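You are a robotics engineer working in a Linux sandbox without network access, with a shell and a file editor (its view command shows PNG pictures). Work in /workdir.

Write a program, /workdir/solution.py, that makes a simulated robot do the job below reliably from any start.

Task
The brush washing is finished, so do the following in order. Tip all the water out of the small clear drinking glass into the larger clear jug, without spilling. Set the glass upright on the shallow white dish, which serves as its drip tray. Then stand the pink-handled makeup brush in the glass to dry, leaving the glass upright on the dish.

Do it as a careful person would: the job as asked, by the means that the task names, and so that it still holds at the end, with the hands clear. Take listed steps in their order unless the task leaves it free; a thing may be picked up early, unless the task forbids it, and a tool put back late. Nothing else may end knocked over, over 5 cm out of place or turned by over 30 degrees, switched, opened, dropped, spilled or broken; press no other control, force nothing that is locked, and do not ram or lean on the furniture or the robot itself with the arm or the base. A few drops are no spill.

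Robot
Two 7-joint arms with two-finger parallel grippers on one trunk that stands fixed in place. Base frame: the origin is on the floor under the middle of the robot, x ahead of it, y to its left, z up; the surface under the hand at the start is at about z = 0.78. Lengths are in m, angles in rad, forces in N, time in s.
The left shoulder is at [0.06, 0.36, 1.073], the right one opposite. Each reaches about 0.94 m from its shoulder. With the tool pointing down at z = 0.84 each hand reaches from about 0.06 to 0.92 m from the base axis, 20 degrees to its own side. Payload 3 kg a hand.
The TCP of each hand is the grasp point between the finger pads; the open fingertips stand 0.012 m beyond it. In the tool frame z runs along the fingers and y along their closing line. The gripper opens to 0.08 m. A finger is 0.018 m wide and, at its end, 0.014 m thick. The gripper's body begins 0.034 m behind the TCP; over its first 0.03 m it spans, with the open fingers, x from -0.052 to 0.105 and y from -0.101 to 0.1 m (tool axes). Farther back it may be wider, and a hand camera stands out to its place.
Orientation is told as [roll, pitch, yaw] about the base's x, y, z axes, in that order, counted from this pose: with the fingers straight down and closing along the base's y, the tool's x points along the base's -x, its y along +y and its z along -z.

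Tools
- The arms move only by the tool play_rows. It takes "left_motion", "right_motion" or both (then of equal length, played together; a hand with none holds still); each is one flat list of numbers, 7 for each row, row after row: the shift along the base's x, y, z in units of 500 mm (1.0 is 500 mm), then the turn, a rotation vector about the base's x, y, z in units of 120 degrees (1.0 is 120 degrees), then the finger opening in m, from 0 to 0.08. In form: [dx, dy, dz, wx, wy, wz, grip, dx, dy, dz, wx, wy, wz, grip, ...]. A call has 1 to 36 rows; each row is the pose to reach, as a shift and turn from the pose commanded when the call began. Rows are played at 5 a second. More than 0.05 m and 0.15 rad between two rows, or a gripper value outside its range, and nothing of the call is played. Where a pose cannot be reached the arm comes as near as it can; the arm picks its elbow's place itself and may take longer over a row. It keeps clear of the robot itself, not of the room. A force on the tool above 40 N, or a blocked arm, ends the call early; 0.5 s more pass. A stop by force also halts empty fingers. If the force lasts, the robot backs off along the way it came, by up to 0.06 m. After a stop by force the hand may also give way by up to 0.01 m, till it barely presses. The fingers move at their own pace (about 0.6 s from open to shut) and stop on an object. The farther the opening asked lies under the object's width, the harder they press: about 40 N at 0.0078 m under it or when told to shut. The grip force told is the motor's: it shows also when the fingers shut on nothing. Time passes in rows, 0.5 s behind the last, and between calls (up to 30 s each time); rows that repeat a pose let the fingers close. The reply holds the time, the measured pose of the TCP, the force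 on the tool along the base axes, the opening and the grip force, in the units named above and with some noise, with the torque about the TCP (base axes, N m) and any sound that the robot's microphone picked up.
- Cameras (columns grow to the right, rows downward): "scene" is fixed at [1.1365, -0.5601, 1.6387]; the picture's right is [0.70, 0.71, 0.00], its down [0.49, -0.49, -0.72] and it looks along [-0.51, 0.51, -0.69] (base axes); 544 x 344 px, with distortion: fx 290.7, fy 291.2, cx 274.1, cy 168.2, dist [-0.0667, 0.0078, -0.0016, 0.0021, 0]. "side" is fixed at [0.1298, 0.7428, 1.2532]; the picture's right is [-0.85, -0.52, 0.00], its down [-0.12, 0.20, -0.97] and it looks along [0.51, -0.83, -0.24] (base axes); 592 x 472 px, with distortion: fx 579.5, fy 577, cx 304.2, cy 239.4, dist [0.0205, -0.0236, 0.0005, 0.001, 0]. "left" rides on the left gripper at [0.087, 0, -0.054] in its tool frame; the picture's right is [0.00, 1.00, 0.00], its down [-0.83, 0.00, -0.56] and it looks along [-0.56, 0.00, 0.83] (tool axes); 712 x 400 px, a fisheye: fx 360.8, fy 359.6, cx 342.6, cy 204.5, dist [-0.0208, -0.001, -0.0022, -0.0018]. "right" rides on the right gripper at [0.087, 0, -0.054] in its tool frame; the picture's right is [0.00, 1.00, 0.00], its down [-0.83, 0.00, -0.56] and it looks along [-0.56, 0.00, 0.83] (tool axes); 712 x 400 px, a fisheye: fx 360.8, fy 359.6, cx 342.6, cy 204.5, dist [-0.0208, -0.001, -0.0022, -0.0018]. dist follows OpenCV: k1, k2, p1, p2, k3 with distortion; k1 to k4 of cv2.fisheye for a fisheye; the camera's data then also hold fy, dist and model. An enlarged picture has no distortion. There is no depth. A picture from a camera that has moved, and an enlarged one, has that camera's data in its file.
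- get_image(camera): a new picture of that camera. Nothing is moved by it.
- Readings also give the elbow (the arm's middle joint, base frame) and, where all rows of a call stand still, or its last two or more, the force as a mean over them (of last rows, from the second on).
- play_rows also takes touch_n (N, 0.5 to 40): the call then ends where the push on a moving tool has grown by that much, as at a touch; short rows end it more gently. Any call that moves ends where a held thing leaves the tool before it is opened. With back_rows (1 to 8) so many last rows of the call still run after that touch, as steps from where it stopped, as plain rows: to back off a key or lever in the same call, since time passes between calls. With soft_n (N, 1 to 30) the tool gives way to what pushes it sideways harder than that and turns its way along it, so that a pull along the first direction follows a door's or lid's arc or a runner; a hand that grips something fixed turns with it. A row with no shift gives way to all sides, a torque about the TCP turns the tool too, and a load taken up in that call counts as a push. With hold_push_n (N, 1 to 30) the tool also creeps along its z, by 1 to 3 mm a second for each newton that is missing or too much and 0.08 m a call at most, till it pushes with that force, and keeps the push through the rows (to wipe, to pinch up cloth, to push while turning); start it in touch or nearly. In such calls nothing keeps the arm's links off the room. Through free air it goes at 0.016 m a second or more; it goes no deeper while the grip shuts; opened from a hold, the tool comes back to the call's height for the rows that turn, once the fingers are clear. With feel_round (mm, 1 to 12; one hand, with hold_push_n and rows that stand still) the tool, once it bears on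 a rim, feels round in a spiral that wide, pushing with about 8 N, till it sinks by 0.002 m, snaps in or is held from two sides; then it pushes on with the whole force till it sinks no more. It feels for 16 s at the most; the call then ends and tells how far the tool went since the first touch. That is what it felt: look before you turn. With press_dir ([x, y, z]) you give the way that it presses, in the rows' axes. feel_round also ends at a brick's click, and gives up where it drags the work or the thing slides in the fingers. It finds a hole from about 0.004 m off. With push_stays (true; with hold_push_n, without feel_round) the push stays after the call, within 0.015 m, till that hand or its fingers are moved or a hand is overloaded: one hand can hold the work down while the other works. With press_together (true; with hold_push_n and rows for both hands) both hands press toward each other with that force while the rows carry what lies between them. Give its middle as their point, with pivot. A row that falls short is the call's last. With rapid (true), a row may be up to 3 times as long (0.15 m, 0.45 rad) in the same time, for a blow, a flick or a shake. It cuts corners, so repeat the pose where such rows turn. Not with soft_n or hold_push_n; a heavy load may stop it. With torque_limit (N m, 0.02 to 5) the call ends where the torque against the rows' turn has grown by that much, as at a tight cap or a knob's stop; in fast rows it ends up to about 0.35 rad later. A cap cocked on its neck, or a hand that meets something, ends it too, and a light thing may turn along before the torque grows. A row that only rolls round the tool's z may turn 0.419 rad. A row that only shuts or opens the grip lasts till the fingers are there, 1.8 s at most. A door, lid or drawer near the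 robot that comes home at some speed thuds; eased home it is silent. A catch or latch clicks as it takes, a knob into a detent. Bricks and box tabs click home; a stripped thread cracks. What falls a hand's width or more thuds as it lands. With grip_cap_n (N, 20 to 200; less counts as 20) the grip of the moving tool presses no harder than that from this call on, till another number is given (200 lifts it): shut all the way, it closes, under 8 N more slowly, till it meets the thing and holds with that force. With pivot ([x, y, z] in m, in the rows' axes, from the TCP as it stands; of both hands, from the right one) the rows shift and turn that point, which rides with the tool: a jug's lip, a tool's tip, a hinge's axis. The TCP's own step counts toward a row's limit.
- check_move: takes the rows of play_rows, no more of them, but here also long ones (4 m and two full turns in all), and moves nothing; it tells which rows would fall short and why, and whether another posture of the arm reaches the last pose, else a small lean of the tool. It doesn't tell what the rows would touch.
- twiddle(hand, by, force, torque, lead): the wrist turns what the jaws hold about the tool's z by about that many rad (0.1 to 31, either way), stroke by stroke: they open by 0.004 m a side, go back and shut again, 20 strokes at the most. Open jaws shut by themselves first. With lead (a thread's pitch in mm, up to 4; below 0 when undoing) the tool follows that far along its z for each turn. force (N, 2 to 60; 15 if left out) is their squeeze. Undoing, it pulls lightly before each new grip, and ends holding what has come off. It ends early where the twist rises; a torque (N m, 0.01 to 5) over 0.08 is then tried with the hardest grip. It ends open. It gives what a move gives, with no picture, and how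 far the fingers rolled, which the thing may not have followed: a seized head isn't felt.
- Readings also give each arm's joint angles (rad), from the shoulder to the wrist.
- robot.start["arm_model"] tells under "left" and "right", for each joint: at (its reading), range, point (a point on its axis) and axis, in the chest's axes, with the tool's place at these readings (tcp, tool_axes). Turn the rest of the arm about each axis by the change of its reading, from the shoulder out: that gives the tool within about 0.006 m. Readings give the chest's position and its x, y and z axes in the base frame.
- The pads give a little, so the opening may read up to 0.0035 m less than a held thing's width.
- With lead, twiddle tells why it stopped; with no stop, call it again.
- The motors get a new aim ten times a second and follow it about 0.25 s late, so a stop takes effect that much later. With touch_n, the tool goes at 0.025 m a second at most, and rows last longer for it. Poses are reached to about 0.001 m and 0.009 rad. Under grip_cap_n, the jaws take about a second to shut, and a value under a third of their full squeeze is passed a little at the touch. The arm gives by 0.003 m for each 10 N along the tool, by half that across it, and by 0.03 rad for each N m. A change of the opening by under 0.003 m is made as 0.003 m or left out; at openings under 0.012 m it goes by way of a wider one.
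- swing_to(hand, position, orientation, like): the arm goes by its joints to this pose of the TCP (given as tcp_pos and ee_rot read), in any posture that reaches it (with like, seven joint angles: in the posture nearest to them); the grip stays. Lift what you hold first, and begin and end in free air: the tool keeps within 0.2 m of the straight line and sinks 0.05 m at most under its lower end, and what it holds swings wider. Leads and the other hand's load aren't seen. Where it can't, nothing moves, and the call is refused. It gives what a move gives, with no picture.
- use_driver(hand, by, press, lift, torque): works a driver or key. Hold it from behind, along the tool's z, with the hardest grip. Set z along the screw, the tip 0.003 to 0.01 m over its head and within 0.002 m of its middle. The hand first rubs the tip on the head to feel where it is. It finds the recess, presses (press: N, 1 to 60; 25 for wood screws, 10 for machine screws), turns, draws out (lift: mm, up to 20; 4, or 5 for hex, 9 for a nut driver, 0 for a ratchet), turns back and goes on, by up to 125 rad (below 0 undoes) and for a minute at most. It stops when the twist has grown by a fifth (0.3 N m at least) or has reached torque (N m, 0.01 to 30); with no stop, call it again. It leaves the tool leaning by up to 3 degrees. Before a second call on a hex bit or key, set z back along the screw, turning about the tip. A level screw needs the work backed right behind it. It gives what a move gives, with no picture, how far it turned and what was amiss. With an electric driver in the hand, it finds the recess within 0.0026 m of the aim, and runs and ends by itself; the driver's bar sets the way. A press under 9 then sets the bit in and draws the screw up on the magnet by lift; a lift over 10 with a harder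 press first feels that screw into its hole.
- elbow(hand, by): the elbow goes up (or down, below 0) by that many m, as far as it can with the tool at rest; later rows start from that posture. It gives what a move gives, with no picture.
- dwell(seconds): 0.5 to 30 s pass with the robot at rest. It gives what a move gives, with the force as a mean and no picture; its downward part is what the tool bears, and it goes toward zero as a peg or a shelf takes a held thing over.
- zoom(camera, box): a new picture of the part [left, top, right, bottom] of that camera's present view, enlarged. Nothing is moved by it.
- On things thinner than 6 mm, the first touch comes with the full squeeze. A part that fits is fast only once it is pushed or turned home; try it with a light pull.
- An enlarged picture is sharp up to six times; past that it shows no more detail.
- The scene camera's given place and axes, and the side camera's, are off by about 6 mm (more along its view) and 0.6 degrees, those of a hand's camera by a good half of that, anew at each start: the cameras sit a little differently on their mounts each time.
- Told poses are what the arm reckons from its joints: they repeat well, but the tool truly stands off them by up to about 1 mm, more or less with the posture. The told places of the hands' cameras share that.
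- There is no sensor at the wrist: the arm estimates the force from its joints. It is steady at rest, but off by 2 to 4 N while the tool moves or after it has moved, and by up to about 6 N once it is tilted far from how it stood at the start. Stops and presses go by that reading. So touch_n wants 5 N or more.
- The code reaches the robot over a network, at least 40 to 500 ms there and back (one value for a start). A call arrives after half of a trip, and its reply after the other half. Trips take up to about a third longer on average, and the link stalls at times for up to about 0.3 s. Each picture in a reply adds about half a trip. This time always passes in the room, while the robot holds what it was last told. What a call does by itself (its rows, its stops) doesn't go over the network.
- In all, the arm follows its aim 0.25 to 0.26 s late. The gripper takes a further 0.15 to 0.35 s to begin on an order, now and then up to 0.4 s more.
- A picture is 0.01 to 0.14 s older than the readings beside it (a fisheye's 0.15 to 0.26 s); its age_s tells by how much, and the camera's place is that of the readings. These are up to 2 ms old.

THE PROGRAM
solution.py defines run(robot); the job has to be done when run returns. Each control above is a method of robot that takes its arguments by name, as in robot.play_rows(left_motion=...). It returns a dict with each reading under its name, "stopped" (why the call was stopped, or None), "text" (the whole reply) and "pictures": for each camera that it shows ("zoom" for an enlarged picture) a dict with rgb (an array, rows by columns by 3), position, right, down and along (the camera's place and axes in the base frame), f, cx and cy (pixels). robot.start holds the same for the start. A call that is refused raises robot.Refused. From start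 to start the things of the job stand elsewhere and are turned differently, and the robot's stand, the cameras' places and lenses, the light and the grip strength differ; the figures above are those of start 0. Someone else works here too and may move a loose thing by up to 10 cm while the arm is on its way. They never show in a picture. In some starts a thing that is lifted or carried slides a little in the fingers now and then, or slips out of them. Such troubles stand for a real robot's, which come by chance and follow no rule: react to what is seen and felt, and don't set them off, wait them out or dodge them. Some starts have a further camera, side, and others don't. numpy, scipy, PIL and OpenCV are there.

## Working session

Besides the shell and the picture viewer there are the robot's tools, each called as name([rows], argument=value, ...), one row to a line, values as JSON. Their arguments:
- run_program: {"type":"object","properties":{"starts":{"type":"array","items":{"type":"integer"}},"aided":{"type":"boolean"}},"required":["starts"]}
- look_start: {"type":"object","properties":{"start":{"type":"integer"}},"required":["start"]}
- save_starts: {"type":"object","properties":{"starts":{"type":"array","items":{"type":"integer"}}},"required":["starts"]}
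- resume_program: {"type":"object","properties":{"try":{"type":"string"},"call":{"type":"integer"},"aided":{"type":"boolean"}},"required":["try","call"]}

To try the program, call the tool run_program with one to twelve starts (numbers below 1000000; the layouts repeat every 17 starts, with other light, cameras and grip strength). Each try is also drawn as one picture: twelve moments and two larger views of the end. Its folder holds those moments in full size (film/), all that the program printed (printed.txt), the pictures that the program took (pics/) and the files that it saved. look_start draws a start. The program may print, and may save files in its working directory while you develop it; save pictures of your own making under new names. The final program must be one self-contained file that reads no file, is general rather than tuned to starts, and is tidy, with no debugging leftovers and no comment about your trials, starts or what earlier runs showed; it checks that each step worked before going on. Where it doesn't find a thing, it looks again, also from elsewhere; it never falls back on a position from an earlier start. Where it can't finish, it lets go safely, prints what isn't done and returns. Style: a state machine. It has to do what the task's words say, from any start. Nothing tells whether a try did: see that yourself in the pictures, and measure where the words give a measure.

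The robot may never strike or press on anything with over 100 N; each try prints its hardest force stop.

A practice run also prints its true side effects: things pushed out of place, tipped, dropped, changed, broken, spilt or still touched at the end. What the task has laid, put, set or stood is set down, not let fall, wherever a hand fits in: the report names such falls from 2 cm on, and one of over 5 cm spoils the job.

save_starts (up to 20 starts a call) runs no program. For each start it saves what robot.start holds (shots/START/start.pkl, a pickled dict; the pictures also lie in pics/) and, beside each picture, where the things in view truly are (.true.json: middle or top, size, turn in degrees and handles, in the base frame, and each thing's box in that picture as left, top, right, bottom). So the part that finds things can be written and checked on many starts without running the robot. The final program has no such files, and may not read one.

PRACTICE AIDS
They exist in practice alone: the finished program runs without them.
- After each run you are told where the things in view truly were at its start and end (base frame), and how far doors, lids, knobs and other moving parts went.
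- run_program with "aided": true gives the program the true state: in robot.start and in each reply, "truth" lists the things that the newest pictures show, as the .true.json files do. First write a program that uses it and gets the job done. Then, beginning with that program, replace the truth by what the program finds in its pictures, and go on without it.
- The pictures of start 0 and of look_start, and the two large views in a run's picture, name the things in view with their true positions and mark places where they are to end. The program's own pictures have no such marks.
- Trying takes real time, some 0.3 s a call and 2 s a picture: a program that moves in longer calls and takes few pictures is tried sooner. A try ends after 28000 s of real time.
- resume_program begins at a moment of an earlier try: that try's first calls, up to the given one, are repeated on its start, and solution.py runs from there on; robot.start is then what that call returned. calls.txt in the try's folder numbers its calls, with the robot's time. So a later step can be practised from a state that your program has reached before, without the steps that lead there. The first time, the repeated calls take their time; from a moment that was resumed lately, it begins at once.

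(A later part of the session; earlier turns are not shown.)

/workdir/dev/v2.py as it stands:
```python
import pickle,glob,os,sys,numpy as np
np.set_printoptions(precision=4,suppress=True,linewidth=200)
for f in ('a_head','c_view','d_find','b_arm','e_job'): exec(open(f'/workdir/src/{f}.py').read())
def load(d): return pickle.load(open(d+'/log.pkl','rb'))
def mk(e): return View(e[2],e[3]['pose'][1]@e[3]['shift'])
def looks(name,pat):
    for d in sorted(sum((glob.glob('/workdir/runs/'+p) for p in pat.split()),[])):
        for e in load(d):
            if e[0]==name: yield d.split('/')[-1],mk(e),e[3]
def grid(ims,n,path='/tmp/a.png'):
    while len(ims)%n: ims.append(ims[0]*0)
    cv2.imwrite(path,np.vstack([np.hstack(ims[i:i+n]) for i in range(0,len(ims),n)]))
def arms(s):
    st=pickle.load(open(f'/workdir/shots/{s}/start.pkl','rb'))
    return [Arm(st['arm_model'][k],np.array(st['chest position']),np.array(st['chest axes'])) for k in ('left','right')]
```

```bash
cd /workdir; cat src/b_arm.py
```

```text
# ---------------------------------------------------------------------------------------------
# Arm model and planning
# ---------------------------------------------------------------------------------------------

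# Balls (x, y, z, radius in the tool frame) that cover gripper, camera and wrist.
HAND_BALLS = np.array(
    [(0, y, -0.055, 0.022) for y in (-0.082, -0.04, 0, 0.04, 0.082)]
    + [(0, y, -0.08, 0.03) for y in (-0.075, -0.03, 0.03, 0.075)]
    + [(-0.035, 0, -0.062, 0.02), (0.087, 0, -0.054, 0.018)]
    + [(0, y, -0.125, 0.03) for y in (-0.065, 0.065)]
    + [(0, y, -0.012, 0.013) for y in (-0.05, 0.05)]
    + [(0, 0, z, 0.047) for z in (-0.14, -0.18, -0.22, -0.25)])
HEEL = np.array([-0.052, 0.0, -0.044])  # front corner of the gripper's body, opposite the camera
NO_LOAD = np.zeros((0, 4))
LEAST_ROOM = -0.02  # the balls and the obstacles are drawn generously


class Arm:
    """Kinematics of one arm, for many postures at once."""

    def __init__(self, model, chest, chest_axes):
        self.zero = np.array(model["at"])
        self.low, self.high = np.array(model["range"]).T
        self.points = chest + np.array(model["point"]) @ chest_axes
        self.axes = np.array([unit(a) for a in model["axis"]]) @ chest_axes
        self.tcp = chest + np.array(model["tcp"]) @ chest_axes
        self.tool = Rotation.from_matrix((np.array(model["tool_axes"]) @ chest_axes).T).as_matrix()
        self.skews = np.array([np.cross(np.eye(3), a) for a in self.axes])
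        self.shoulder, elbow, wrist = self.points[[0, 3, 4]]
        fore = self.axes[4] * np.sign(self.axes[4] @ (wrist - elbow))
        side = -self.axes[5] * np.sign(self.shoulder[1])  # the forearms curve round the inside of the wrists
        self.link_balls = [
            (2, (self.shoulder + elbow) / 2, 0.08), (3, elbow + 0.045 * self.axes[3], 0.07),
            (3, elbow - 0.045 * self.axes[3], 0.07), (3, wrist - 0.33 * fore, 0.07),
            (4, wrist - 0.24 * fore, 0.062), (4, wrist - 0.16 * fore + 0.05 * side, 0.045),
            (4, wrist - 0.09 * fore + 0.08 * side, 0.04), (4, wrist + 0.08 * side, 0.052),
            (4, wrist, 0.056)]

    def frames(self, q):
        """How each link is turned and shifted from the model's posture."""
        change = np.atleast_2d(q) - self.zero
        turn, shift = np.tile(np.eye(3), (len(change), 1, 1)), np.zeros((len(change), 3))
        turns, shifts = [], []
        for angle, skew, point in zip(change.T[..., None, None], self.skews, self.points):
            joint = np.eye(3) + np.sin(angle) * skew + (1 - np.cos(angle)) * (skew @ skew)
            shift = shift + np.einsum("nij,nj->ni", turn, point - joint @ point)
            turn = turn @ joint
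            turns.append(turn)
            shifts.append(shift)
        return np.stack(turns, 1), np.stack(shifts, 1)

    def forward(self, q):
        """Tool positions, tool axes and Jacobians."""
        turns, shifts = self.frames(q)
        tcp = turns[:, 6] @ self.tcp + shifts[:, 6]
        axes = np.einsum("nkij,kj->nki", turns, self.axes)
        points = np.einsum("nkij,kj->nki", turns, self.points) + shifts
        jacobian = np.concatenate([np.cross(axes, tcp[:, None] - points), axes], 2)
        return tcp, turns[:, 6] @ self.tool, jacobian.transpose(0, 2, 1)

    def pose(self, q):
        position, axes, _ = self.forward(q)
        return position[0], axes[0]

    def solve(self, q, position, axes, rounds):
        """Postures near q that reach the poses by least joint motion, and by how much they miss."""
        q = np.array(np.atleast_2d(q), float)
        low, high = self.low + 0.03, self.high - 0.03
        weight = np.array([1, 1, 1, 0.3, 0.3, 0.3])
        for left in range(rounds, -1, -1):
            now, now_axes, jacobian = self.forward(q)
            miss = np.c_[position - now, turn_between(now_axes, axes)] * weight
            if not left:
                return q, np.linalg.norm(miss, axis=1)
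            free = np.ones(q.shape, bool)
            for _ in range(2):
                j = jacobian * weight[:, None] * free[:, None]
                jt = j.transpose(0, 2, 1)
                step = (jt @ np.linalg.solve(j @ jt + 1e-4 * np.eye(6), miss[..., None]))[..., 0]
                free &= ~(((q <= low) & (step < 0)) | ((q >= high) & (step > 0)))
            step *= np.minimum(1, 0.4 / (np.abs(step).max(1, keepdims=True) + 1e-9))
            q = np.clip(q + step, low, high)

    def balls(self, q, load=NO_LOAD):
        """Centres and radii of the balls that cover the links, then the hand and its load."""
        tool_balls = [(6, self.tcp + self.tool @ b[:3], b[3]) for b in np.r_[HAND_BALLS, load]]
        links, centres, radii = map(np.array, zip(*self.link_balls, *tool_balls))
        turns, shifts = self.frames(q)
        return np.einsum("nkij,kj->nki", turns[:, links], centres) + shifts[:, links], radii


def gap_to_post(centres, radii, post):
    """Least distance of each set of balls from an upright cylinder (x, y, radius, top)."""
    out = np.hypot(centres[..., 0] - post[0], centres[..., 1] - post[1]) - post[2]
    over = centres[..., 2] - post[3]
    gap = np.hypot(np.maximum(out, 0), np.maximum(over, 0)) + np.minimum(np.maximum(out, over), 0)
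    return (gap - radii).min(-1)


class Choice(NamedTuple):
    """A way to do a step: its least clearance, its label and the arm's posture at its first pose."""
    room: float = -np.inf
    label: object = None
    posture: np.ndarray = None


class Planner:
    """Chooses among ways to do a step, for one arm, with the other arm where it is now."""

    def __init__(self, arm, q, other, other_q, posts, clutter):
        self.arm, self.q, self.posts, self.clutter = arm, q, posts, clutter
        self.bases = [(*a.shoulder[:2], 0.11, a.shoulder[2] + 0.08) for a in (arm, other)]
        centres, self.other_radii = other.balls(other_q)
        self.other_centres = centres[0]

    def room(self, q, load=NO_LOAD):
        """Least clearance of each posture from the table, the things and the robot."""
        centres, radii = self.arm.balls(q, load)
        links = len(self.arm.link_balls)
        gaps = [(centres[:, :links, 2] - radii[:links]).min(1) - TABLE]
        gaps += [gap_to_post(centres, radii, post) for post in self.posts]
        # The heights of the clutter are guessed, so it weighs against a way but never rules it out.
        gaps += [np.maximum(gap_to_post(centres, radii, post), -0.015) for post in self.clutter]
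        gaps += [gap_to_post(centres[:, 5:], radii[5:], base) - 0.02 for base in self.bases]
        between = np.linalg.norm(centres[:, :, None] - self.other_centres, axis=-1)
        gaps.append((between - radii[:, None] - self.other_radii).min((1, 2)) - 0.04)
        return np.min(gaps, 0)

    def choose(self, options, from_here):
        """Pick the best of the options (label, cost, key poses).

        The arm follows the key poses in straight lines, from its present posture or from any.
        """
        arm = self.arm
        ways = [way if from_here else way[::-1] for _, _, way in options]
        paths = [[way[0]] for way in ways]
        for k in range(len(ways[0]) - 1):
            n = max(steps_between(way[k], way[k + 1], 0.05, 0.2) for way in ways)
            for path, way in zip(paths, ways):
                path += blend(way[k], way[k + 1], np.arange(1, n + 1) / n)
        places = np.array([[pose[0] for pose in path] for path in paths])
        axes = np.array([[pose[1] for pose in path] for path in paths])

        seeds = self.q[None]
        if not from_here:
            count = max(30, 600 // len(options))
            spread = np.random.default_rng(0).uniform(arm.low, arm.high, (count, 7))
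            seeds = np.r_[seeds, spread * [0.5, 0.7, 0.4, 1, 1, 1, 1]]
        which = np.repeat(np.arange(len(options)), len(seeds))
        q = np.tile(seeds, (len(options), 1))
        room, slack, elbow = np.full((3, len(q)), np.inf)
        for k in range(places.shape[1]):
            q, miss = arm.solve(q, places[which, k], axes[which, k], 3 if k else 30)
            good = miss < 0.002
            if not good.any():
                return Choice()
            q, which, room, slack, elbow = (a[good] for a in (q, which, room, slack, elbow))
            room = np.minimum(room, self.room(q))
            stretch = q[:, 3:4] - 0.45
            slack = np.minimum(slack, np.c_[q - arm.low, arm.high - q, stretch].min(1))
            elbow = np.minimum(elbow, arm.balls(q)[0][:, 1:3, 2].mean(1) - arm.shoulder[2])

        cost = np.array([option[1] for option in options])[which]
        cost = cost + 40 * np.maximum(0.04 - room, 0) + 60 * np.maximum(0.005 - room, 0)
        cost += 2 * np.maximum(0.35 - slack, 0) + 4 * np.maximum(0.17 - elbow, 0)
        if not from_here:
            cost += 0.05 * np.abs(q - self.q).sum(1) + 0.15 * np.abs(q[:, 2])
        cost[room < LEAST_ROOM] = np.inf
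        best = int(np.argmin(cost))
        self.report = (cost[best], room[best], slack[best], elbow[best])  #DEV
        return Choice(room[best], options[which[best]][0], self.q if from_here else q[best])

    def route(self, goal, load):
        """Postures that lead to the goal by the joints, lifted where the way would hang low."""
        hops = int(np.ceil(np.abs(goal - self.q).max() / 1.3))
        best_room, best_stops = -np.inf, None
        for lift in (0.0, 0.06, 0.12, 0.2, 0.3):
            stops = np.linspace(self.q, goal, max(hops, 3 if lift else 1) + 1)
            if lift:
                places, axes, _ = self.arm.forward(stops[1:-1])
                stops[1:-1] = self.arm.solve(stops[1:-1], places + lift * UP, axes, 20)[0]
            way = np.concatenate([np.linspace(a, b, 12) for a, b in zip(stops, stops[1:])])
            centres, radii = self.arm.balls(way, load)
            height = (centres[..., 2] - radii).min(1) - TABLE - JUG_HEIGHT
            room = np.minimum(height, self.room(way, load))
            if room.min() > best_room + 0.005:
                best_room, best_stops = room.min(), stops[1:]
            if best_room > min(0.04, room[0] - 0.01, room[-1] - 0.01):
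                break
        return best_stops


# ---------------------------------------------------------------------------------------------
# Moving and sensing
# ---------------------------------------------------------------------------------------------

OPEN = 0.08
GENTLE = 0.018  # length of a row with water in the glass


class Setback(Exception):
    """A step did not work out as planned."""


class Hand:
    """One arm with its gripper and camera. Both hands share the newest readings and the scene."""

    def __init__(self, robot, side, readings, scene):
        self.robot, self.side, self.readings, self.scene = robot, side, readings, scene
        self.arm = Arm(robot.start["arm_model"][side], np.array(robot.start["chest position"]),
                       np.array(robot.start["chest axes"]))
        self.sign = 1 if side == "left" else -1
        self.other = None
        self.opening = OPEN
        self.hold = self.taken_at = None
        self.mount_errors = []

    def call(self, control, **arguments):
        try:
            reply = getattr(self.robot, control)(**arguments)
        except self.robot.Refused as refusal:
            raise Setback(f"{control} was refused: {refusal}") from None
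        self.readings.update(reply)
        return reply

    def read(self, name):
        return np.array(self.readings[f"{self.side}_{name}"], float)

    @property
    def pose(self):
        return self.read("tcp_pos"), Rotation.from_euler("xyz", self.read("ee_rot")).as_matrix() @ FINGERS_DOWN

    def look(self):
        picture = self.call("get_image", camera=self.side)["pictures"][self.side]
        if self.opening == OPEN and len(self.mount_errors) < 4:
            self.mount_errors.append(mount_error(View(picture, 0), self.pose))
        return View(picture, self.pose[1] @ np.median(self.mount_errors, 0))

    def planner(self, posts=(), clutter=()):
        return Planner(self.arm, self.read("joint angles"), self.other.arm, self.other.read("joint angles"),
                       posts, clutter)

    def weigh(self, options, target=None, from_here=False):
        """The best of the options. Only the thing named as target may be touched."""
        planner = self.planner(self.scene.posts(but=target), self.scene.clutter_near(options[0][2]))
        return planner.choose(options, from_here)

    def plan(self, options, target=None, from_here=False):
        choice = self.weigh(options, target, from_here)
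        if choice.room < LEAST_ROOM:
            raise Setback(f"the {self.side} arm has no free way")
        return choice

    def go_to(self, options, target=None):
        """Go by the joints, through free air, to the first pose of the best option. Returns its label."""
        _, label, posture = self.plan(options, target)
        if np.abs(posture - self.read("joint angles")).max() < 0.1:
            self.glide(self.arm.pose(posture))
            return label
        for stop in self.planner(self.scene.posts()).route(posture, self.hold.balls if self.hold else NO_LOAD):
            self.swing(stop)
        return label

    def swing(self, posture, halvings=3):
        """Swing to the posture, in shorter stages if the robot finds no way in one."""
        position, axes = self.arm.pose(posture)
        angles = Rotation.from_matrix(axes @ FINGERS_DOWN).as_euler("xyz")
        try:
            self.call("swing_to", hand=self.side, position=position.tolist(), orientation=angles.tolist(),
                      like=posture.tolist())
        except Setback:
            if not halvings:
                raise
            self.swing((self.read("joint angles") + posture) / 2, halvings - 1)
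            self.swing(posture, halvings - 1)
        self.expect((position, axes))

    def play(self, poses, **options):
        """Play the poses as rows. Tells whether they ran to their end."""
        for first in range(0, len(poses), 36):
            here, axes = self.pose
            rows = [np.r_[(p - here) / 0.5, turn_between(axes, r) / rad(120), self.opening]
                    for p, r in poses[first:first + 36]]
            motion = {f"{self.side}_motion": np.concatenate(rows).tolist()}
            if self.call("play_rows", **motion, **options)["stopped"]:
                return False
        return True

    def expect(self, goal, within=0.01):
        if self.readings["stopped"]:
            raise Setback(self.readings["stopped"])
        if steps_between(self.pose, goal, within, 6 * within) > 1:
            raise Setback(f"the {self.side} hand fell short of its goal")

    def glide(self, goal, step=0.025, within=0.01):
        """Go to the pose in a straight line, easing in and out."""
        n = steps_between(self.pose, goal, step, 3.4 * step)
        self.play(blend(self.pose, goal, (1 - np.cos(np.pi * np.arange(1, n + 1) / n)) / 2))
        self.expect(goal, within)

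    def feel(self, goal, step, force):
        """Go slowly toward the pose until something is touched. Tells how much of the way is left."""
        n = steps_between(self.pose, goal, step, 0.05)
        self.play(blend(self.pose, goal, np.arange(1, n + 1) / n), touch_n=force)
        return float(np.linalg.norm(self.pose[0] - goal[0]))

    def rise(self, height):
        position, axes = self.pose
        if position[2] < height - 0.01:
            self.glide((at(position, height), axes), GENTLE, 0.04)

    def fingers(self, opening, **options):
        self.opening = opening
        self.play([self.pose] * 2, **options)

    @property
    def grips(self):
        """Whether something is between the shut fingers."""
        return self.read("grip_width") > 0.005 and self.read("grip_force") > 5

    def take(self, hold, force, widths):
        """Shut the fingers on a thing that is as wide as expected, or let go of it again."""
        opening = self.opening
        self.fingers(0, grip_cap_n=force)
        if not (self.grips and widths[0] < self.read("grip_width") < widths[1]):
            self.let_go(opening)
            raise Setback(f"the {self.side} hand got no proper grip")
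        self.hold, self.taken_at = hold, self.pose

    def lower(self, goal, past, force):
        """Let the held thing down till it bears, at most so far past the goal."""
        self.feel(raised(goal, 0.012), 0.005, 10)
        if self.feel(raised(goal, -past), 0.0015, force) > past + 0.004 and self.grips:
            self.feel(raised(goal, -past), 0.001, force)
        if not self.grips or self.pose[0][2] > goal[0][2] + 0.012:
            raise Setback(f"the {self.side} hand's load did not come down on its place")

    def let_go(self, opening):
        self.fingers(opening)
        self.hold = None
        self.glide(backed(self.pose, 0.065), 0.012)
```

```bash
cd /workdir; sed -n 1,330p src/e_job.py
```

```text
# ---------------------------------------------------------------------------------------------
# What is known of the table
# ---------------------------------------------------------------------------------------------

THINGS = ("jug", "dish", "glass", "brush")
MOVED = 0.02  # a thing that is seen so far from its place calls for a new plan


class Scene:
    """Where the things stand. A thing has no place while it is held or has yet to be found."""

    def __init__(self):
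        self.places = {}
        self.brush_way = self.handle = None
        self.clutter = np.zeros((0, 2))
        self.poured = self.glass_set = self.brush_stood = False

    def outline(self, name):
        return {"jug": JUG, "dish": DISH, "glass": EMPTY_GLASS if self.poured else FULL_GLASS}[name]

    def find(self, view, name, around, reach):
        if name == "brush":
            return find_lying_brush(view, around, reach)
        floor = DISH_FLOOR if name == "glass" and self.glass_set else 0
        return self.outline(name).find(view, at(around, TABLE + floor), reach)

    def note(self, name, sighting):
        """Take the thing's place from the sighting, and forget what hung on a former place."""
        moved = name not in self.places or apart(sighting.place, self.places[name]) > MOVED
        self.places[name] = sighting.place
        if name == "brush":
            self.brush_way = sighting.way
        elif moved and name == "jug":
            self.handle = None
        elif moved and name == "dish" and self.glass_set:
            self.places.pop("glass", None)
        elif moved and name == "glass" and self.glass_set and "dish" in self.places:
            self.glass_set = apart(sighting.place, self.places["dish"]) < MOVED

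    def strike(self, view, name):
        if name in self.places and name != "brush":
            self.outline(name).strike(view, self.places[name])

    def follow(self, view, name):
        """Raise the alarm if the picture clearly shows the thing at another place."""
        sighting = self.find(view, name, self.places[name], 0.13)
        if sighting.clarity > 1 and apart(sighting.place, self.places[name]) > MOVED:
            self.note(name, sighting)
            raise Setback(f"the {name} is not where it was seen")
        return sighting

    def confirm(self, view, *names, least=0.5):
        """Take the places of the named things anew from the picture; they have to be about where they were."""
        for name in THINGS:
            if name in names:
                known, sighting = self.places[name], self.follow(view, name)
                if apart(sighting.place, known) > MOVED:
                    sighting = self.find(view, name, known, 0.01)
                if sighting.clarity < least or apart(sighting.place, known) > MOVED:
                    del self.places[name]
                    raise Setback(f"the {name} is not to be seen")
                self.note(name, sighting)
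            elif name == "jug":
                self.follow(view, name)
            self.strike(view, name)

    def along_brush(self):
        return [self.places["brush"] + along * self.brush_way for along in np.linspace(-0.04, 0.11, 6)]

    def note_clutter(self, views):
        """Note where other things stand; the things of the job aren't among them."""
        spots = find_clutter(views, min(place[0] for place in self.places.values()))
        own = [(self.places[name], 0.075) for name in ("jug", "dish", "glass")]
        self.clutter = clear_of(spots, own + [(place, 0.04) for place in self.along_brush()])

    def free_spots(self):
        """Places between the other things that have room for the glass."""
        places = np.array(list(self.places.values()))
        (front, right, _), (back, left, _) = places.min(0), places.max(0) + 0.001
        spots = lattice(np.arange(front, back, 0.02), np.arange(right, left, 0.02), [TABLE]).reshape(-1, 3)
        taken = [(self.places["jug"], 0.15), (self.places["dish"], 0.13)]
        taken += [(place, 0.13) for place in self.along_brush()] + [(place, 0.1) for place in self.clutter]
        return clear_of(spots, taken)

    def posts(self, but=None):
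        """Upright cylinders (x, y, radius, top) that the arms keep clear of."""
        posts = []
        if "glass" in self.places and but != "glass":
            height = BRUSH_LENGTH if self.brush_stood else GLASS_HEIGHT
            posts.append((*self.places["glass"][:2], GLASS_RIM, self.places["glass"][2] + height))
        if "jug" in self.places:
            top = TABLE + JUG_HEIGHT
            if self.handle is None:
                posts.append((*self.places["jug"][:2], JUG_HANDLE + 0.008, top))
            else:
                posts += [(*self.places["jug"][:2], JUG_RIM + 0.015, top), (*self.handle[:2], 0.02, top)]
        return posts

    def clutter_near(self, poses):
        """Posts for the other things round the lowest of the poses, if the hand comes down among them."""
        lowest = min((pose[0] for pose in poses), key=lambda position: position[2])
        near = np.linalg.norm(self.clutter - lowest[:2], axis=1) < 0.28
        return [(*spot, 0.01, TABLE + 0.05) for spot in self.clutter[near]] if lowest[2] < TABLE + 0.2 else []


# ---------------------------------------------------------------------------------------------
# The job
# ---------------------------------------------------------------------------------------------

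SURVEY_HEIGHT, FREE_HEIGHT = TABLE + 0.44, TABLE + 0.245
SURVEY_STATIONS = [(0.5, 0.24), (0.5, -0.24), (0.33, 0.24), (0.33, -0.24), (0.55, -0.02), (0.6, 0.4), (0.6, -0.4)]
GRIP_HEIGHT = 0.055
GLASS_HOLD = Hold(np.array([0.0055, 0, -GRIP_HEIGHT]) @ aim(0.0, rad(4.5)), rad(4.5), GLASS_HEIGHT, GLASS_RIM)
BRUSH_GRIP, BRUSH_OPENING = 0.114, 0.048  # the grip is on the ferrule, so far from the handle's tip
CAMERA_PLACE, CAMERA_SLANT = np.array([0.087, 0.0, -0.054]), rad(34)  # in the tool frame
TILT_READY, TILT_DRAINED = rad(40), rad(112)
MOST_SETBACKS = 5  # in any one state


class State(Enum):
    SURVEY = auto()
    TAKE_GLASS = auto()
    POUR = auto()
    PASS_GLASS = auto()
    SET_GLASS = auto()
    TAKE_BRUSH = auto()
    STAND_BRUSH = auto()
    CHECK = auto()
    LAY_BRUSH_BACK = auto()
    RECOVER = auto()
    GIVE_UP = auto()
    END = auto()


def lookout(place, yaw):
    """Pose from which a hand that will come toward yaw sees the place from above."""
    return at(place, TABLE + 0.26) - 0.1 * heading(yaw), aim(yaw, rad(35))


def viewing(point, yaw, dip, distance):
    """Pose, with the fingers aimed so, that has the point in the middle of the hand's picture."""
    axes = aim(yaw, dip)
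    return point - distance * aim(yaw, dip + CAMERA_SLANT)[:, 2] - axes @ CAMERA_PLACE, axes


class Job:
    """The state machine. Each state is a method that checks its own work and returns the next state."""

    def __init__(self, robot):
        self.scene = Scene()
        self.places = self.scene.places
        readings = dict(robot.start)
        self.left, self.right = (Hand(robot, side, readings, self.scene) for side in ("left", "right"))
        self.left.other, self.right.other = self.right, self.left
        self.brush_hand = self.right
        self.setbacks = Counter()
        self.tippings = 0
        self.glass_passed = False

    @property
    def glass_hand(self):
        return self.brush_hand.other

    def hand_near(self, place):
        return self.left if place[1] > 0 else self.right

    def run(self):
        state = State.SURVEY
        while state is not State.END:
            try:
                state = getattr(self, state.name.lower())()
            except Setback as setback:
                print(f"{state.name}: {setback}")
                self.setbacks[state] += 1
                state = State.RECOVER if self.setbacks[state] < MOST_SETBACKS else State.GIVE_UP

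    def missing(self):
        settled = {"glass": self.glass_hand.hold, "brush": self.brush_hand.hold or self.scene.brush_stood}
        return [name for name in THINGS if name not in self.places and not settled.get(name)]

    def next_step(self):
        if self.brush_hand.hold and not self.scene.glass_set:
            return State.LAY_BRUSH_BACK
        if self.missing():
            return State.SURVEY
        if self.glass_hand.hold:
            return State.SET_GLASS if self.scene.poured else State.POUR
        if self.scene.brush_stood:
            return State.CHECK
        if not self.scene.glass_set:
            return State.TAKE_GLASS
        return State.STAND_BRUSH if self.brush_hand.hold else State.TAKE_BRUSH

    def watch(self, hand, point, slope, distance):
        """Take the hand to where its camera looks down on the point from that arm's own side."""
        options = []
        for aside in rad(np.arange(-40, 41, 10)):
            yaw = aside - hand.sign * rad(80)
            for turned, dip in ((yaw, slope), (yaw + np.pi, np.pi - slope)):
                options.append((yaw, abs(aside), [viewing(point, turned, dip - CAMERA_SLANT, distance)]))
        hand.go_to(options)

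    def watch_dish(self):
        self.watch(self.brush_hand, self.places["dish"], rad(54), 0.445)

    def watch_glass(self):
        self.watch(self.glass_hand, self.places["glass"] + 0.11 * UP, rad(38), 0.42)

    def confirm_glass_on_dish(self, view, within, least=0.5):
        self.scene.confirm(view, "dish", "glass", least=least)
        if apart(self.places["glass"], self.places["dish"]) > within:
            self.scene.glass_set = False
            raise Setback("the glass does not stand in the middle of the dish")

    def survey(self):
        """Look down from one station after another, till all that is missing has been seen clearly."""
        best = {name: Sighting() for name in self.missing()}
        first_survey = len(best) == len(THINGS)
        views = []
        for station in SURVEY_STATIONS:
            hand = self.hand_near(station)
            if hand.hold:
                continue
            hand.go_to([(None, 0, [(at(station, SURVEY_HEIGHT), aim(np.pi, rad(80)))])])
            views.append(hand.look())
            for name in THINGS:
                if name in best:
                    sighting = self.scene.find(views[-1], name, np.add(station, (0.14, 0)), 0.38)
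                    if sighting.clarity > max(best[name].clarity, 0.8):
                        best[name] = sighting
                        self.scene.note(name, sighting)
                self.scene.strike(views[-1], name)
            if len(views) >= 2 and not self.setbacks[State.SURVEY] and min(s.clarity for s in best.values()) > 1:
                break
        if self.missing():
            raise Setback(f"not found: {', '.join(self.missing())}")
        if "jug" in best:
            self.scene.handle = find_handle(views, self.places["jug"])
        if first_survey:
            self.scene.note_clutter(views[:2])
            self.brush_hand = self.hand_near(self.places["glass"]).other
        return self.next_step()

    def take_glass(self):
        """Take the glass from the side, looking at it again and again on the way."""
        hand = self.glass_hand
        if not self.glass_passed:
            self.watch_dish()

        def way(yaw):
            grip = GLASS_HOLD.tool(self.places["glass"], yaw, 0)
            above, ready = lookout(self.places["glass"], yaw), backed(grip, 0.065)
            return [above, *blend(above, ready, [0.5]), ready, grip]

        def whole_way(yaw, turn):
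            # The grip has to leave the wrist a way to pour, too.
            pouring = [] if self.scene.poured else self.pouring_way(GLASS_HOLD, yaw + turn)
            return [*way(yaw), raised(way(yaw)[3], 0.19), *pouring]

        options = [(yaw, 0.5 * abs(yaw + hand.sign * rad(40)) + 0.1 * abs(turn), whole_way(yaw, turn))
                   for yaw in hand.sign * rad(np.arange(-110, 41, 10)) for turn in rad([-90, -65, -30, 0, 30, 65, 90])]
        yaw = hand.go_to(options, "glass")
        for stage in (1, 2):
            self.scene.confirm(hand.look(), "glass")
            hand.glide(way(yaw)[stage])
        foot, grip = self.places["glass"], way(yaw)[3]
        self.scene.confirm(hand.look(), "glass")
        # From so low, the picture tells only how far to the side the glass is.
        across = grip[1][:, 1]
        grip = grip[0] + across * ((self.places["glass"] - foot) @ across), grip[1]
        self.places["glass"] = foot

        short = hand.feel(grip, 0.005, 7)
        seen = find_held_glass(hand.look(), hand.pose, GLASS_HOLD)
        if short > 0.004 or seen is None or np.linalg.norm(seen.top - GLASS_HOLD.top) > 0.012:
            hand.let_go(OPEN)
            raise Setback("the glass is not between the fingers")
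        hand.take(GLASS_HOLD, 45, (0.066, 0.078))
        del self.places["glass"]
        hand.rise(FREE_HEIGHT)
        return self.next_step()

    def pouring(self, hold, yaw, tilt):
        """Tool pose that has the glass tilted with its lip over the jug, just clear of the jug's rim."""
        hand, jug = self.glass_hand, self.places["jug"]
        # Into a far jug the glass is tipped partly sideways, which keeps the wrist within reach.
        toward = yaw - hand.sign * np.interp(apart(jug, hand.arm.shoulder), (0.74, 0.81), (0, rad(30)))
        height = TABLE + JUG_HEIGHT + max(0.016 + GLASS_HEIGHT * np.cos(tilt), 0.022)
        base = at(jug, height) - 0.01 * heading(toward) - aim(toward, tilt) @ [GLASS_HEIGHT, 0, GLASS_RIM]
        axes = aim(toward, tilt) @ aim(toward, 0).T @ aim(yaw, hold.dip)
        return base - axes @ hold.base, axes

    def pouring_way(self, hold, yaw):
        ready, *tilted = (self.pouring(hold, yaw, tilt) for tilt in (TILT_READY, rad(75), TILT_DRAINED))
        beside = at(self.places["jug"], TABLE + 0.24) - 0.16 * heading(yaw), aim(yaw, rad(35))
        return [beside, raised(ready, 0.025), ready, *tilted]

    def tilt_to(self, yaw, tilt, pace):
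        hand = self.glass_hand
        now = np.arccos(UP @ hand.pose[1] @ hand.hold.up)
        tilts = np.linspace(now, tilt, 2 + int(abs(tilt - now) / pace))[1:]
        hand.play([self.pouring(hand.hold, yaw, between) for between in tilts])
        hand.expect(self.pouring(hand.hold, yaw, tilt))

    def check_hold_on_glass(self, view):
        hand = self.glass_hand
        hand.hold = find_held_glass(view, hand.pose, hand.hold) or hand.hold

    def pour(self):
        """Tip the glass slowly past level over the jug, and see that the water has left it."""
        hand = self.glass_hand
        now = bearing(hand.pose[1][:, 2])
        options = [(now + turn, 0.1 * abs(turn), [hand.pose, *self.pouring_way(hand.hold, now + turn)])
                   for turn in rad(np.arange(-130, 131, 5))]
        yaw = hand.plan(options, from_here=True).label
        hand.glide(self.pouring_way(hand.hold, yaw)[0], GENTLE)
        self.scene.confirm(hand.look(), "jug")
        hand.glide(self.pouring_way(hand.hold, yaw)[1], GENTLE)
        ready, view = hand.pose, hand.look()
        self.check_hold_on_glass(view)
        self.scene.confirm(view, "jug")
        tint = water_tint(view, ready, hand.hold)
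        hand.glide(self.pouring(hand.hold, yaw, TILT_READY), GENTLE)
        try:
            self.tilt_to(yaw, TILT_DRAINED, rad(2))
            hand.call("dwell", seconds=2)
        finally:
            self.tilt_to(yaw, TILT_READY, rad(4))
        hand.glide(ready)
        view = hand.look()
```

```bash
cd /workdir; sed -n '331,$p' src/e_job.py
```

```text
        self.check_hold_on_glass(view)
        self.tippings += 1
        # A tint that outlasts a second tipping is that of the glass itself.
        if self.tippings < 2 and water_tint(view, hand.pose, hand.hold) > max(tint - 0.02, 0.02):
            raise Setback("the glass does not look empty")
        self.scene.poured = True
        hand.glide(raised(ready, 0.05))
        return State.SET_GLASS

    def setting_way(self, floor, rim, yaw):
        """The glass comes down on its front edge, leaning enough for the heel to clear a rim so high."""
        hold = self.glass_hand.hold
        wanting = rim + 0.003 - (HEEL - hold.base) @ hold.up
        lean = np.clip(wanting / (GLASS_FOOT + DISH_RIM), 0, rad(12))
        down = hold.tool(floor + GLASS_FOOT * np.sin(lean) * UP, yaw, lean)
        away = backed(down, 0.065)
        return [lookout(floor, yaw), raised(down, 0.04), down, away, raised(away, 0.17)]

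    def pass_glass(self):
        """Set the empty glass down on the table, for the other hand to take it on to the dish."""
        hand = self.glass_hand
        self.glass_passed = True
        spots = sorted(self.scene.free_spots(), key=lambda spot: apart(spot, self.places["dish"]))[:16]
        if not spots:
            raise Setback("there is no free place for the glass")
        yaws = hand.sign * rad(np.arange(-60, 31, 10))
        spot, yaw = hand.go_to([((spot, yaw), 0, self.setting_way(spot, 0, yaw)) for spot in spots for yaw in yaws])
        self.check_hold_on_glass(hand.look())
        hand.glide(self.setting_way(spot, 0, yaw)[1])
        self.check_hold_on_glass(hand.look())
        hand.lower(self.setting_way(spot, 0, yaw)[2], 0.006, 10)
        hand.let_go(OPEN)
        self.brush_hand = hand
        hand.rise(FREE_HEIGHT)
        return self.next_step()

    def set_glass(self):
        """Set the glass down in the middle of the dish, while the other hand's camera watches."""
        hand, watcher = self.glass_hand, self.brush_hand
        self.watch_dish()
        self.scene.confirm(watcher.look(), "dish")

        def way(yaw):
            return self.setting_way(self.places["dish"] + DISH_FLOOR * UP, DISH_HEIGHT - DISH_FLOOR, yaw)

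        yaws = hand.sign * rad(np.arange(-110, 61, 10))
        options = [(yaw, 0.1 * abs(yaw + hand.sign * rad(10)), way(yaw)) for yaw in yaws]
        if not self.glass_passed and (self.setbacks[State.SET_GLASS] > 2 or hand.weigh(options).room < -0.005):
            return State.PASS_GLASS
        yaw = hand.go_to(options)
        view = hand.look()
        self.check_hold_on_glass(view)
        self.scene.confirm(view, "dish")
        hand.glide(way(yaw)[1])
        self.check_hold_on_glass(hand.look())
        self.scene.follow(watcher.look(), "dish")
        hand.lower(way(yaw)[2], 0.006, 10)
        hand.let_go(OPEN)
        self.places["glass"] = self.places["dish"] + DISH_FLOOR * UP
        self.scene.glass_set = True
        hand.rise(FREE_HEIGHT)
        self.confirm_glass_on_dish(watcher.look(), 0.014)
        return self.next_step()

    def take_brush(self):
        """Take the brush by its ferrule from above, with the hand's camera over the bristles."""
        hand = self.brush_hand = self.hand_near(self.places["brush"])
        self.watch_glass()

        def way(dip):
            middle, along = self.places["brush"], self.scene.brush_way
            yaw, sight = bearing(along), middle + 0.02 * along
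            height = TABLE + 0.002 + 0.012 * np.sin(dip) + 0.009 * abs(np.cos(dip))
            grip = at(middle + (BRUSH_GRIP - BRUSH_HANDLE / 2) * along, max(height, TABLE + 0.015)), aim(yaw, dip)
            return [viewing(sight, yaw, dip, 0.28), viewing(sight, yaw, dip, 0.165), raised(grip, 0.035), grip]

        dips = rad([100, 90, 80, 70])
        dip = hand.go_to([(dip, 5 * (dips[0] - dip) ** 2, way(dip)) for dip in dips])
        for stage in (1, 2):
            self.scene.confirm(hand.look(), "brush", least=1)
            hand.opening = BRUSH_OPENING
            hand.glide(way(dip)[stage])
        grip = way(dip)[3]
        hand.feel(grip, 0.004, 7)
        tip = self.places["brush"] - BRUSH_HANDLE / 2 * self.scene.brush_way
        hold = Hold.of(hand.pose, tip, self.scene.brush_way, BRUSH_LENGTH, 0.02)
        hand.take(hold._replace(base=hold.base * [1, 0, 1]), 40, (0.012, 0.026))
        del self.places["brush"]
        hand.rise(FREE_HEIGHT)
        return State.STAND_BRUSH

    def stand_brush(self):
        """Lower the handle into the glass and let the brush lean on the rim, away from the hand."""
        hand, watcher = self.brush_hand, self.glass_hand
        self.watch_glass()
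        self.confirm_glass_on_dish(watcher.look(), 0.02)

        def way(yaw):
            # The handle goes in short of the middle, so that the heel passes outside the glass.
            glass, lean = self.places["glass"], np.clip(hand.hold.dip + rad(20), rad(3), rad(12))
            position, axes = hand.hold.tool(glass + GLASS_FLOOR * UP, yaw, lean)
            short = np.clip((position + axes @ HEEL - glass) @ heading(yaw) + GLASS_RIM + 0.008, 0.012, 0.021)
            down = at(position - short * heading(yaw), max(position[2], glass[2] + GLASS_HEIGHT + 0.022)), axes
            away = backed(down, 0.065)
            return [raised(away, 0.17), raised(down, 0.115), down, away, raised(away, 0.12)]

        outward = bearing(self.places["glass"] - hand.arm.shoulder)
        turns = rad(np.arange(-80, 81, 10))
        yaw = hand.go_to([(outward + turn, 0.2 * abs(turn), way(outward + turn)) for turn in turns], "glass")
        for stage in (1, 2):
            view = watcher.look()
            hand.hold = find_held_brush(view, hand.pose, hand.hold) or hand.hold
            self.confirm_glass_on_dish(view, 0.02)
            hand.glide(way(yaw)[1])
        hand.lower(way(yaw)[2], 0.007, 5)
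        hand.let_go(BRUSH_OPENING)
        self.scene.brush_stood = True
        hand.glide(raised(hand.pose, 0.12))
        return State.CHECK

    def check(self):
        """See with both cameras that the brush stands in the glass and the glass on the dish."""
        views = [self.glass_hand.look(), self.brush_hand.look()]
        if not brush_stands(views, self.places["glass"]):
            self.scene.brush_stood = False
            raise Setback("the brush does not stand in the glass")
        self.confirm_glass_on_dish(views[0], 0.02, least=0.4)
        print("Done: the water is in the jug, the glass on the dish and the brush in the glass.")
        return State.END

    def put_back(self, hand):
        """Set what the hand holds down where it was taken."""
        way = [raised(hand.taken_at, 0.19), hand.taken_at]
        if hand is self.brush_hand or self.scene.poured:
            hand.go_to([(None, 0, way)])
        hand.glide(way[0], GENTLE)
        hand.lower(way[1], 0.006, 7)
        hand.let_go(OPEN if hand is self.glass_hand else BRUSH_OPENING)
        hand.rise(FREE_HEIGHT)

    def lay_brush_back(self):
        self.put_back(self.brush_hand)
        return self.next_step()

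    def regain(self, hand):
        """Find out whether the hand still has its load, and take it up into free air."""
        if hand.hold:
            hand.fingers(0)
            if not hand.grips:
                print(f"The {hand.side} hand has lost its load.")
                hand.hold = None
        hand.rise(FREE_HEIGHT)
        if not hand.hold and hand.opening != OPEN:
            hand.fingers(OPEN)

    def recover(self):
        self.regain(self.left)
        self.regain(self.right)
        return self.next_step()

    def give_up(self):
        for hand in (self.left, self.right):
            try:
                self.regain(hand)
                if hand.hold:
                    self.put_back(hand)
            except Setback as setback:
                print(f"The {hand.side} hand stays where it is: {setback}")
        steps = {"emptying the glass into the jug": self.scene.poured,
                 "setting the glass on the dish": self.scene.glass_set,
                 "standing the brush in the glass": self.scene.brush_stood}
        print("Not done:", "; ".join([step for step, done in steps.items() if not done] or ["the last check"]))
        return State.END


def run(robot):
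    Job(robot).run()
```

```bash
cd /workdir; cat /tmp/ed.py; echo ----; cat dev/mc.py; echo ----; cat dev/hooks.py; echo ----; cat dev/trouble.py; echo; cat dev/tbuild.py
```

```text
def sub(s, old, new):
    assert s.count(old) == 1, (s.count(old), old)
    return s.replace(old, new)
def between(s, a, b): return s[s.index(a):s.index(b, s.index(a))]
----
"""Kinematics-only stand-in: exercises the planning of the job on jittered layouts."""
exec(open('/workdir/dev/v2.py').read().replace("exec(open(f'/workdir/src/{f}.py').read())","exec(''.join(l for l in open(f'/workdir/src/{f}.py') if '#DEV' not in l or 'report' in l))"))
import json,time
def layout(s):
    T={}; clutter=[]
    for f in glob.glob(f'/workdir/shots/{s}/pics/*.true.json'):
        t=json.load(open(f)); t=t if isinstance(t,list) else t['things']
        for x in t:
            n=x['name']; c=np.array(x.get('centre',[0,0,0]))
            if n=='rinse glass': T['glass']=at(c,TABLE)
            elif n=='water jug': T['jyaw']=rad(x['yaw']); T['jug']=at(c,TABLE)-.0135*heading(T['jyaw'])
            elif n=='trinket dish': T['dish']=at(c,TABLE)
            elif n=='makeup brush' and not (abs(x['yaw']-176)<1 and c[1]>-.15): T['byaw']=rad(x['yaw']); T['brush']=at(c,TABLE+BRUSH_LEVEL)-.0385*heading(T['byaw'])
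            elif n in('lipstick','nail polish','makeup brush'): clutter.append(c[:2])
    f=f'/tmp/clut{s}.npy'
    if not os.path.exists(f):
        d=(glob.glob(f'/workdir/runs/007_start{s}')+glob.glob(f'/workdir/runs/012_start{s}')+glob.glob(f'/workdir/runs/013_start{s}'))[0]
        c=_clutter([View(e[2],0) for e in load(d)[:2]],min(T[k][0] for k in THINGS))
        np.save(f,c[[min(apart(x,T['brush']+a*heading(T['byaw'])) for a in np.linspace(-.04,.11,6))>.04 and apart(x,T['dish'])>.075 and (x[0]>.4) for x in c]])
    T['clutter']=np.load(f); return T
_clutter=find_clutter
class Fake:
    class Refused(Exception): pass
    def __init__(s,n,T):
        s.start=pickle.load(open(f'/workdir/shots/{n}/start.pkl','rb')); s.T=T; s.A=dict(zip(('left','right'),arms(n)))
        s.q={k:np.array(s.start[k+'_joint angles']) for k in s.A}; s.g={k:.08 for k in s.A}; s.t=0; s.start.update(s.reply()); s.min=(1,'')
    def reply(s):
        r={'stopped':None,'time':s.t}
        for k,a in s.A.items():
            p,A=a.pose(s.q[k]); w=s.g[k] or (.072 if k==W['job'].glass_hand.side else .019)
            r.update({k+'_tcp_pos':p,k+'_ee_rot':Rotation.from_matrix(A@FINGERS_DOWN).as_euler('xyz'),k+'_joint angles':s.q[k],k+'_grip_width':w,k+'_grip_force':0 if s.g[k] else 30})
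        return r
    gh='left'
    def play_rows(s,left_motion=None,right_motion=None,touch_n=None,**k):
        k='left' if left_motion else 'right'; rows=np.reshape(left_motion or right_motion,(-1,7)); a=s.A[k]; p,A=a.pose(s.q[k]); last=np.zeros(7)
        for r in rows:
            d=r-last; last=r
            if np.linalg.norm(d[:3])*.5>.05 or np.linalg.norm(d[3:6])*rad(120)>.16: raise s.Refused('long row')
            s.q[k]=a.solve(s.q[k],(p+.5*r[:3])[None],(Rotation.from_rotvec(r[3:6]*rad(120)).as_matrix()@A)[None],3)[0][0]; s.g[k]=r[6]; s.t+=.2
        s.t+=.5; return s.reply()
    def swing_to(s,hand,like,**k): s.q[hand]=np.array(like); s.t+=2; return s.reply()
    def dwell(s,seconds): s.t+=seconds; return s.reply()
W={}
Hand.look=lambda h:None
Scene.strike=lambda *a:None
def _find(sc,v,name,around,reach):
    T=W['T']
    if name=='brush': return Sighting(2,T['brush'],unit(heading(T['byaw'])+BRUSH_SLOPE*UP))
    if name=='glass' and sc.poured and not sc.glass_set and 'spot' in W: return Sighting(2,W['spot'])
    return Sighting(2,T['dish']+DISH_FLOOR*UP if name=='glass' and sc.glass_set else T[name])
Scene.find=_find
find_handle=lambda v,j:j+JUG_HANDLE*heading(W['T']['jyaw']) if W['T'].get('handle',1) else None
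find_clutter=lambda *a:W['T']['clutter']
find_held_glass=find_held_brush=lambda v,t,h:h
water_tint=lambda *a:0
brush_stands=lambda *a:True
_choose=Planner.choose
def choose(s,options,from_here):
    t=time.time(); r=_choose(s,options,from_here); f=sys._getframe(1)
    while f.f_code.co_name in('plan','go_to','weigh'): f=f.f_back
    if f.f_code.co_name not in('survey','watch'):
        rep=getattr(s,'report',[9,9,9,9]); W['out'].append(f"{f.f_code.co_name[:7]}:{np.degrees(r.label).round().astype(int) if isinstance(r.label,float) else r.label and (r.label[0][:2].round(2).tolist(),round(np.degrees(r.label[1])))} c{rep[0]:.1f} r{rep[1]*1e3:.0f} s{rep[2]:.2f} {time.time()-t:.1f}s"); W['room']=min(W['room'],r.room)
    if isinstance(r.label,tuple): W['spot']=r.label[0]
    return r
Planner.choose=choose
_print=print
def print(*a): W['out'].append('!'+' '.join(map(str,a))[:46])
def trial(n,T):
    W.update(T=T,out=[],room=1); r=Fake(n,T); W['job']=Job(r); W.pop('spot',0); W['job'].setbacks[State.SET_GLASS]=3*('PASS' in os.environ); W['job'].run(); return W['out'][-1].startswith('!Done'),W['out'][:-1],r.t
def jitter(T,rng,amount):
    while True:
        U=dict(T,jyaw=rng.uniform(-np.pi,np.pi),byaw=rng.uniform(-np.pi,np.pi),handle=rng.random()<.8)
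        for k in THINGS: U[k]=T[k]+np.r_[rng.uniform(-amount,amount,2),0]
        h=U['jug']+JUG_HANDLE*heading(U['jyaw']); bp=[U['brush']+s*heading(U['byaw']) for s in(-.048,0,.06,.125)]
        edge=np.sort(T['clutter'][:,0])[8]-.03
        if min(apart(U['glass'],U['jug']),apart(U['dish'],U['jug']))<.175 or min(apart(h,U['glass']),apart(h,U['dish']))<.1: continue
        if min(apart(p,U['dish']) for p in bp)<.085 or max(p[0] for p in bp)>edge+.01 or min(p[0] for p in bp)<edge-.28 or apart(U['dish'],U['brush']+.0385*heading(U['byaw']))<.14: continue
        if min(apart(U[k],c) for c in T['clutter'] for k in('glass','jug','dish'))<.08 or min(U[k][0] for k in THINGS)<edge-.25: continue
        if edge>.7 and rng.random()<.25:
            dx=rng.uniform(.05,.25); U.update({k:U[k]-[dx,0,0] for k in THINGS},clutter=U['clutter']-[dx,0])
        return U
if __name__=='__main__':
    seed=int(sys.argv[1]); amount=float(sys.argv[2]); N=eval(sys.argv[3]); rng=np.random.default_rng(seed); bad=0
    for n in N:
        T=layout(n%17); T=jitter(T,rng,amount) if amount else T
        ok,out,t=trial(n%17,T); bad+=not ok
        if not amount or not ok or any(o[0]=='!' for o in out) or W['room']<.004:
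            _print(n,ok,f't{t:.0f}',' | '.join(dict.fromkeys(o.rsplit(' ',1)[0] if amount else o for o in out)),flush=True)
            if amount: _print('     ',{k:np.round(T[k][:2],3).tolist() for k in THINGS},np.degrees([T['jyaw'],T['byaw']]).round(),T['handle'])
    _print('bad',bad,'of',len(N))
----


def dip_of(axes):
    return np.arctan2(-axes[2, 2], axes[2, 0])


import pickle, sys, time, traceback
np.set_printoptions(precision=4, suppress=True, linewidth=220)
_LOG, _TXT = [], []
def _say(*a): _TXT.append(' '.join(str(x) for x in a))
def _where():
    f = sys._getframe(2)
    while f and f.f_code.co_name not in [s.name.lower() for s in State]: f = f.f_back
    return f.f_code.co_name if f else '?'
_count = Counter(); _JOB = []
def _wrap(owner, name, after):
    old = owner[name] if isinstance(owner, dict) else getattr(owner, name)
    def new(*a, **k):
        r = old(*a, **k); after(r, *a, **k); return r
    if isinstance(owner, dict): owner[name] = new
    else: setattr(owner, name, new)
def _truth(rd):
    T = {}
    for t in rd.get('truth') or []:
        if t['name'] in ('rinse glass', 'water jug', 'trinket dish'): T[t['name']] = dict(t)
        if t['name'] == 'makeup brush': T.setdefault('brushes', []).append(dict(t))
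    return T
_T = {}
def _look(v, h):
    st = _where(); _count[st, h.side] += 1; name = f"{st}_{h.side[0].upper()}{_count[st, h.side]}"
    _T.update(_truth(h.readings)); sc = h.scene
    _LOG.append((name, h.side, h.readings['pictures'][h.side], dict(T=dict(_T), pose=h.pose, other=h.other.pose, shift=np.median(h.mount_errors, 0), places=dict(sc.places), hold=h.hold and tuple(h.hold), ohold=h.other.hold and tuple(h.other.hold))))
    _say('LOOK', name, 't', h.readings['time'], h.pose[0], 'w', h.read('grip_width'), 'F', h.read('ft_force'), 'q', h.read('joint angles'))
_wrap(Hand, 'look', _look)
def _err(name, place):
    t = _T.get({'jug': 'water jug', 'glass': 'rinse glass', 'dish': 'trinket dish'}.get(name))
    if not t: return ''
    c = np.array(t['centre']) - (.0135 * heading(rad(t['yaw'])) if name == 'jug' else 0)
    return f"err {((place - c)[:2] * 1e3).round(1)}"
_wrap(Scene, 'find', lambda r, s, v, name, around, reach: _say('   find', name, reach, f'{r.clarity:.2f}', r.place, '' if r.way is None else np.degrees(bearing(r.way)).round(1), f'd {apart(r.place, around) * 1e3:.1f}' if reach < .3 else '', _err(name, r.place)))
_wrap(Planner, 'choose', lambda r, s, *a: _say('   plan', r.label if not isinstance(r.label, float) else np.degrees(r.label).round(), r.posture, np.array(getattr(s, 'report', 0)), len(s.clutter)))
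def _hold(r, v, tool, h):
    e = ''
    if r and r.radius > .03 and 'rinse glass' in _T:
        t = _T['rinse glass']; e = f"err {((tool[0] + tool[1] @ (r.base + .0477 * r.up) - t['centre']) @ tool[1] * 1e3).round(1)} tilt {np.degrees(dip_of(tool[1]) - r.dip):.1f} true {t['tilt']}"
    _say('   held', r and ((r.base - h.base) * 1e3).round(1), r and ((r.top - h.top) * 1e3).round(1), r and np.degrees([r.dip - h.dip, r.dip]).round(1), e)
_wrap(globals(), 'find_held_glass', _hold); _wrap(globals(), 'find_held_brush', _hold)
for _n in ('water_tint', 'brush_stands', 'find_handle'): _wrap(globals(), _n, lambda r, *a, _n=_n: _say('  ', _n, r))
_wrap(Hand, 'feel', lambda r, h, *a: _say('   feel left', round(r, 4), 'F', h.read('ft_force'), (h.readings['stopped'] or '')[:100]))
_wrap(Hand, 'fingers', lambda r, h, *a, **k: _say('   fingers', h.read('grip_width'), h.read('grip_force')))
_print = print
def print(*a): _print(*a); _say('PRINT', *a)
def run(robot):
    try: Job(robot).run()
    except Exception: _say(traceback.format_exc()); raise
    finally:
        pickle.dump(_LOG, open('log.pkl', 'wb')); open('dbg.txt', 'w').write('\n'.join(_TXT) + '\n')
----

_KIND = set(); _DONE = set()
def _once(k):
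    if k in _KIND and k not in _DONE: _DONE.add(k); _say('TROUBLE', k); return True
def _before(name, f):
    old = getattr(Job, name)
    def new(self): f(self); return old(self)
    setattr(Job, name, new)
def _shift(j, name, d):
    j.places[name] = j.places[name] + np.r_[d, 0]
    if name == 'jug' and j.scene.handle is not None: j.scene.handle = j.scene.handle + np.r_[d, 0]
_before('take_glass', lambda j: _once('glass') and _shift(j, 'glass', (-.06, .075)))
_before('pour', lambda j: _once('jug') and _shift(j, 'jug', (-.05, .08)))
_before('set_glass', lambda j: _once('dish') and _shift(j, 'dish', (.05, -.08)) or _once('nodish') and j.places.pop('dish') is not None and (_ for _ in ()).throw(Setback('test')))
def _b(j):
    if _once('brush'): _shift(j, 'brush', (-.06, -.07)); j.scene.brush_way = Rotation.from_rotvec(UP * .7).apply(j.scene.brush_way)
_before('take_brush', _b)
_rise = Hand.rise
def _drop(h, height):
    if h.hold and h.hold.radius < .03 and _once('drop'):
        h.glide(raised(h.pose, .07)); h.fingers(.048); h.fingers(0); raise Setback('the held thing left the tool')
    _rise(h, height)
Hand.rise = _drop
_lower = Hand.lower
def _off(h, goal, past, force):
    if h.hold.radius > .03 and _once('off'):
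        goal = goal[0] + [0, .105, -.008], goal[1]; h.glide(raised(goal, .05))
    _lower(h, goal, past, force)
Hand.lower = _off
_interp = np.interp
_run = run
def run(robot):
    _KIND.update(_PLAN.get(round(robot.start['left_tcp_pos'][0], 3), '').split())
    if 'skew' in _KIND: np.interp = lambda x, a, b: b[1] if a[0] == .74 else _interp(x, a, b)
    _run(robot)
def _p(j):
    if _once('pass'): j.setbacks[State.SET_GLASS] = 3
_before('set_glass', _p)

import sys,pickle,subprocess
plan=eval(sys.argv[1]); subprocess.run('dev/build.sh')
P={round(pickle.load(open(f'shots/{s}/start.pkl','rb'))['left_tcp_pos'][0],3):k for s,k in plan.items()}
assert len(P)==len(plan)
open('solution.py','a').write(f'\n_PLAN={P!r}\n'+open('dev/trouble.py').read())
```

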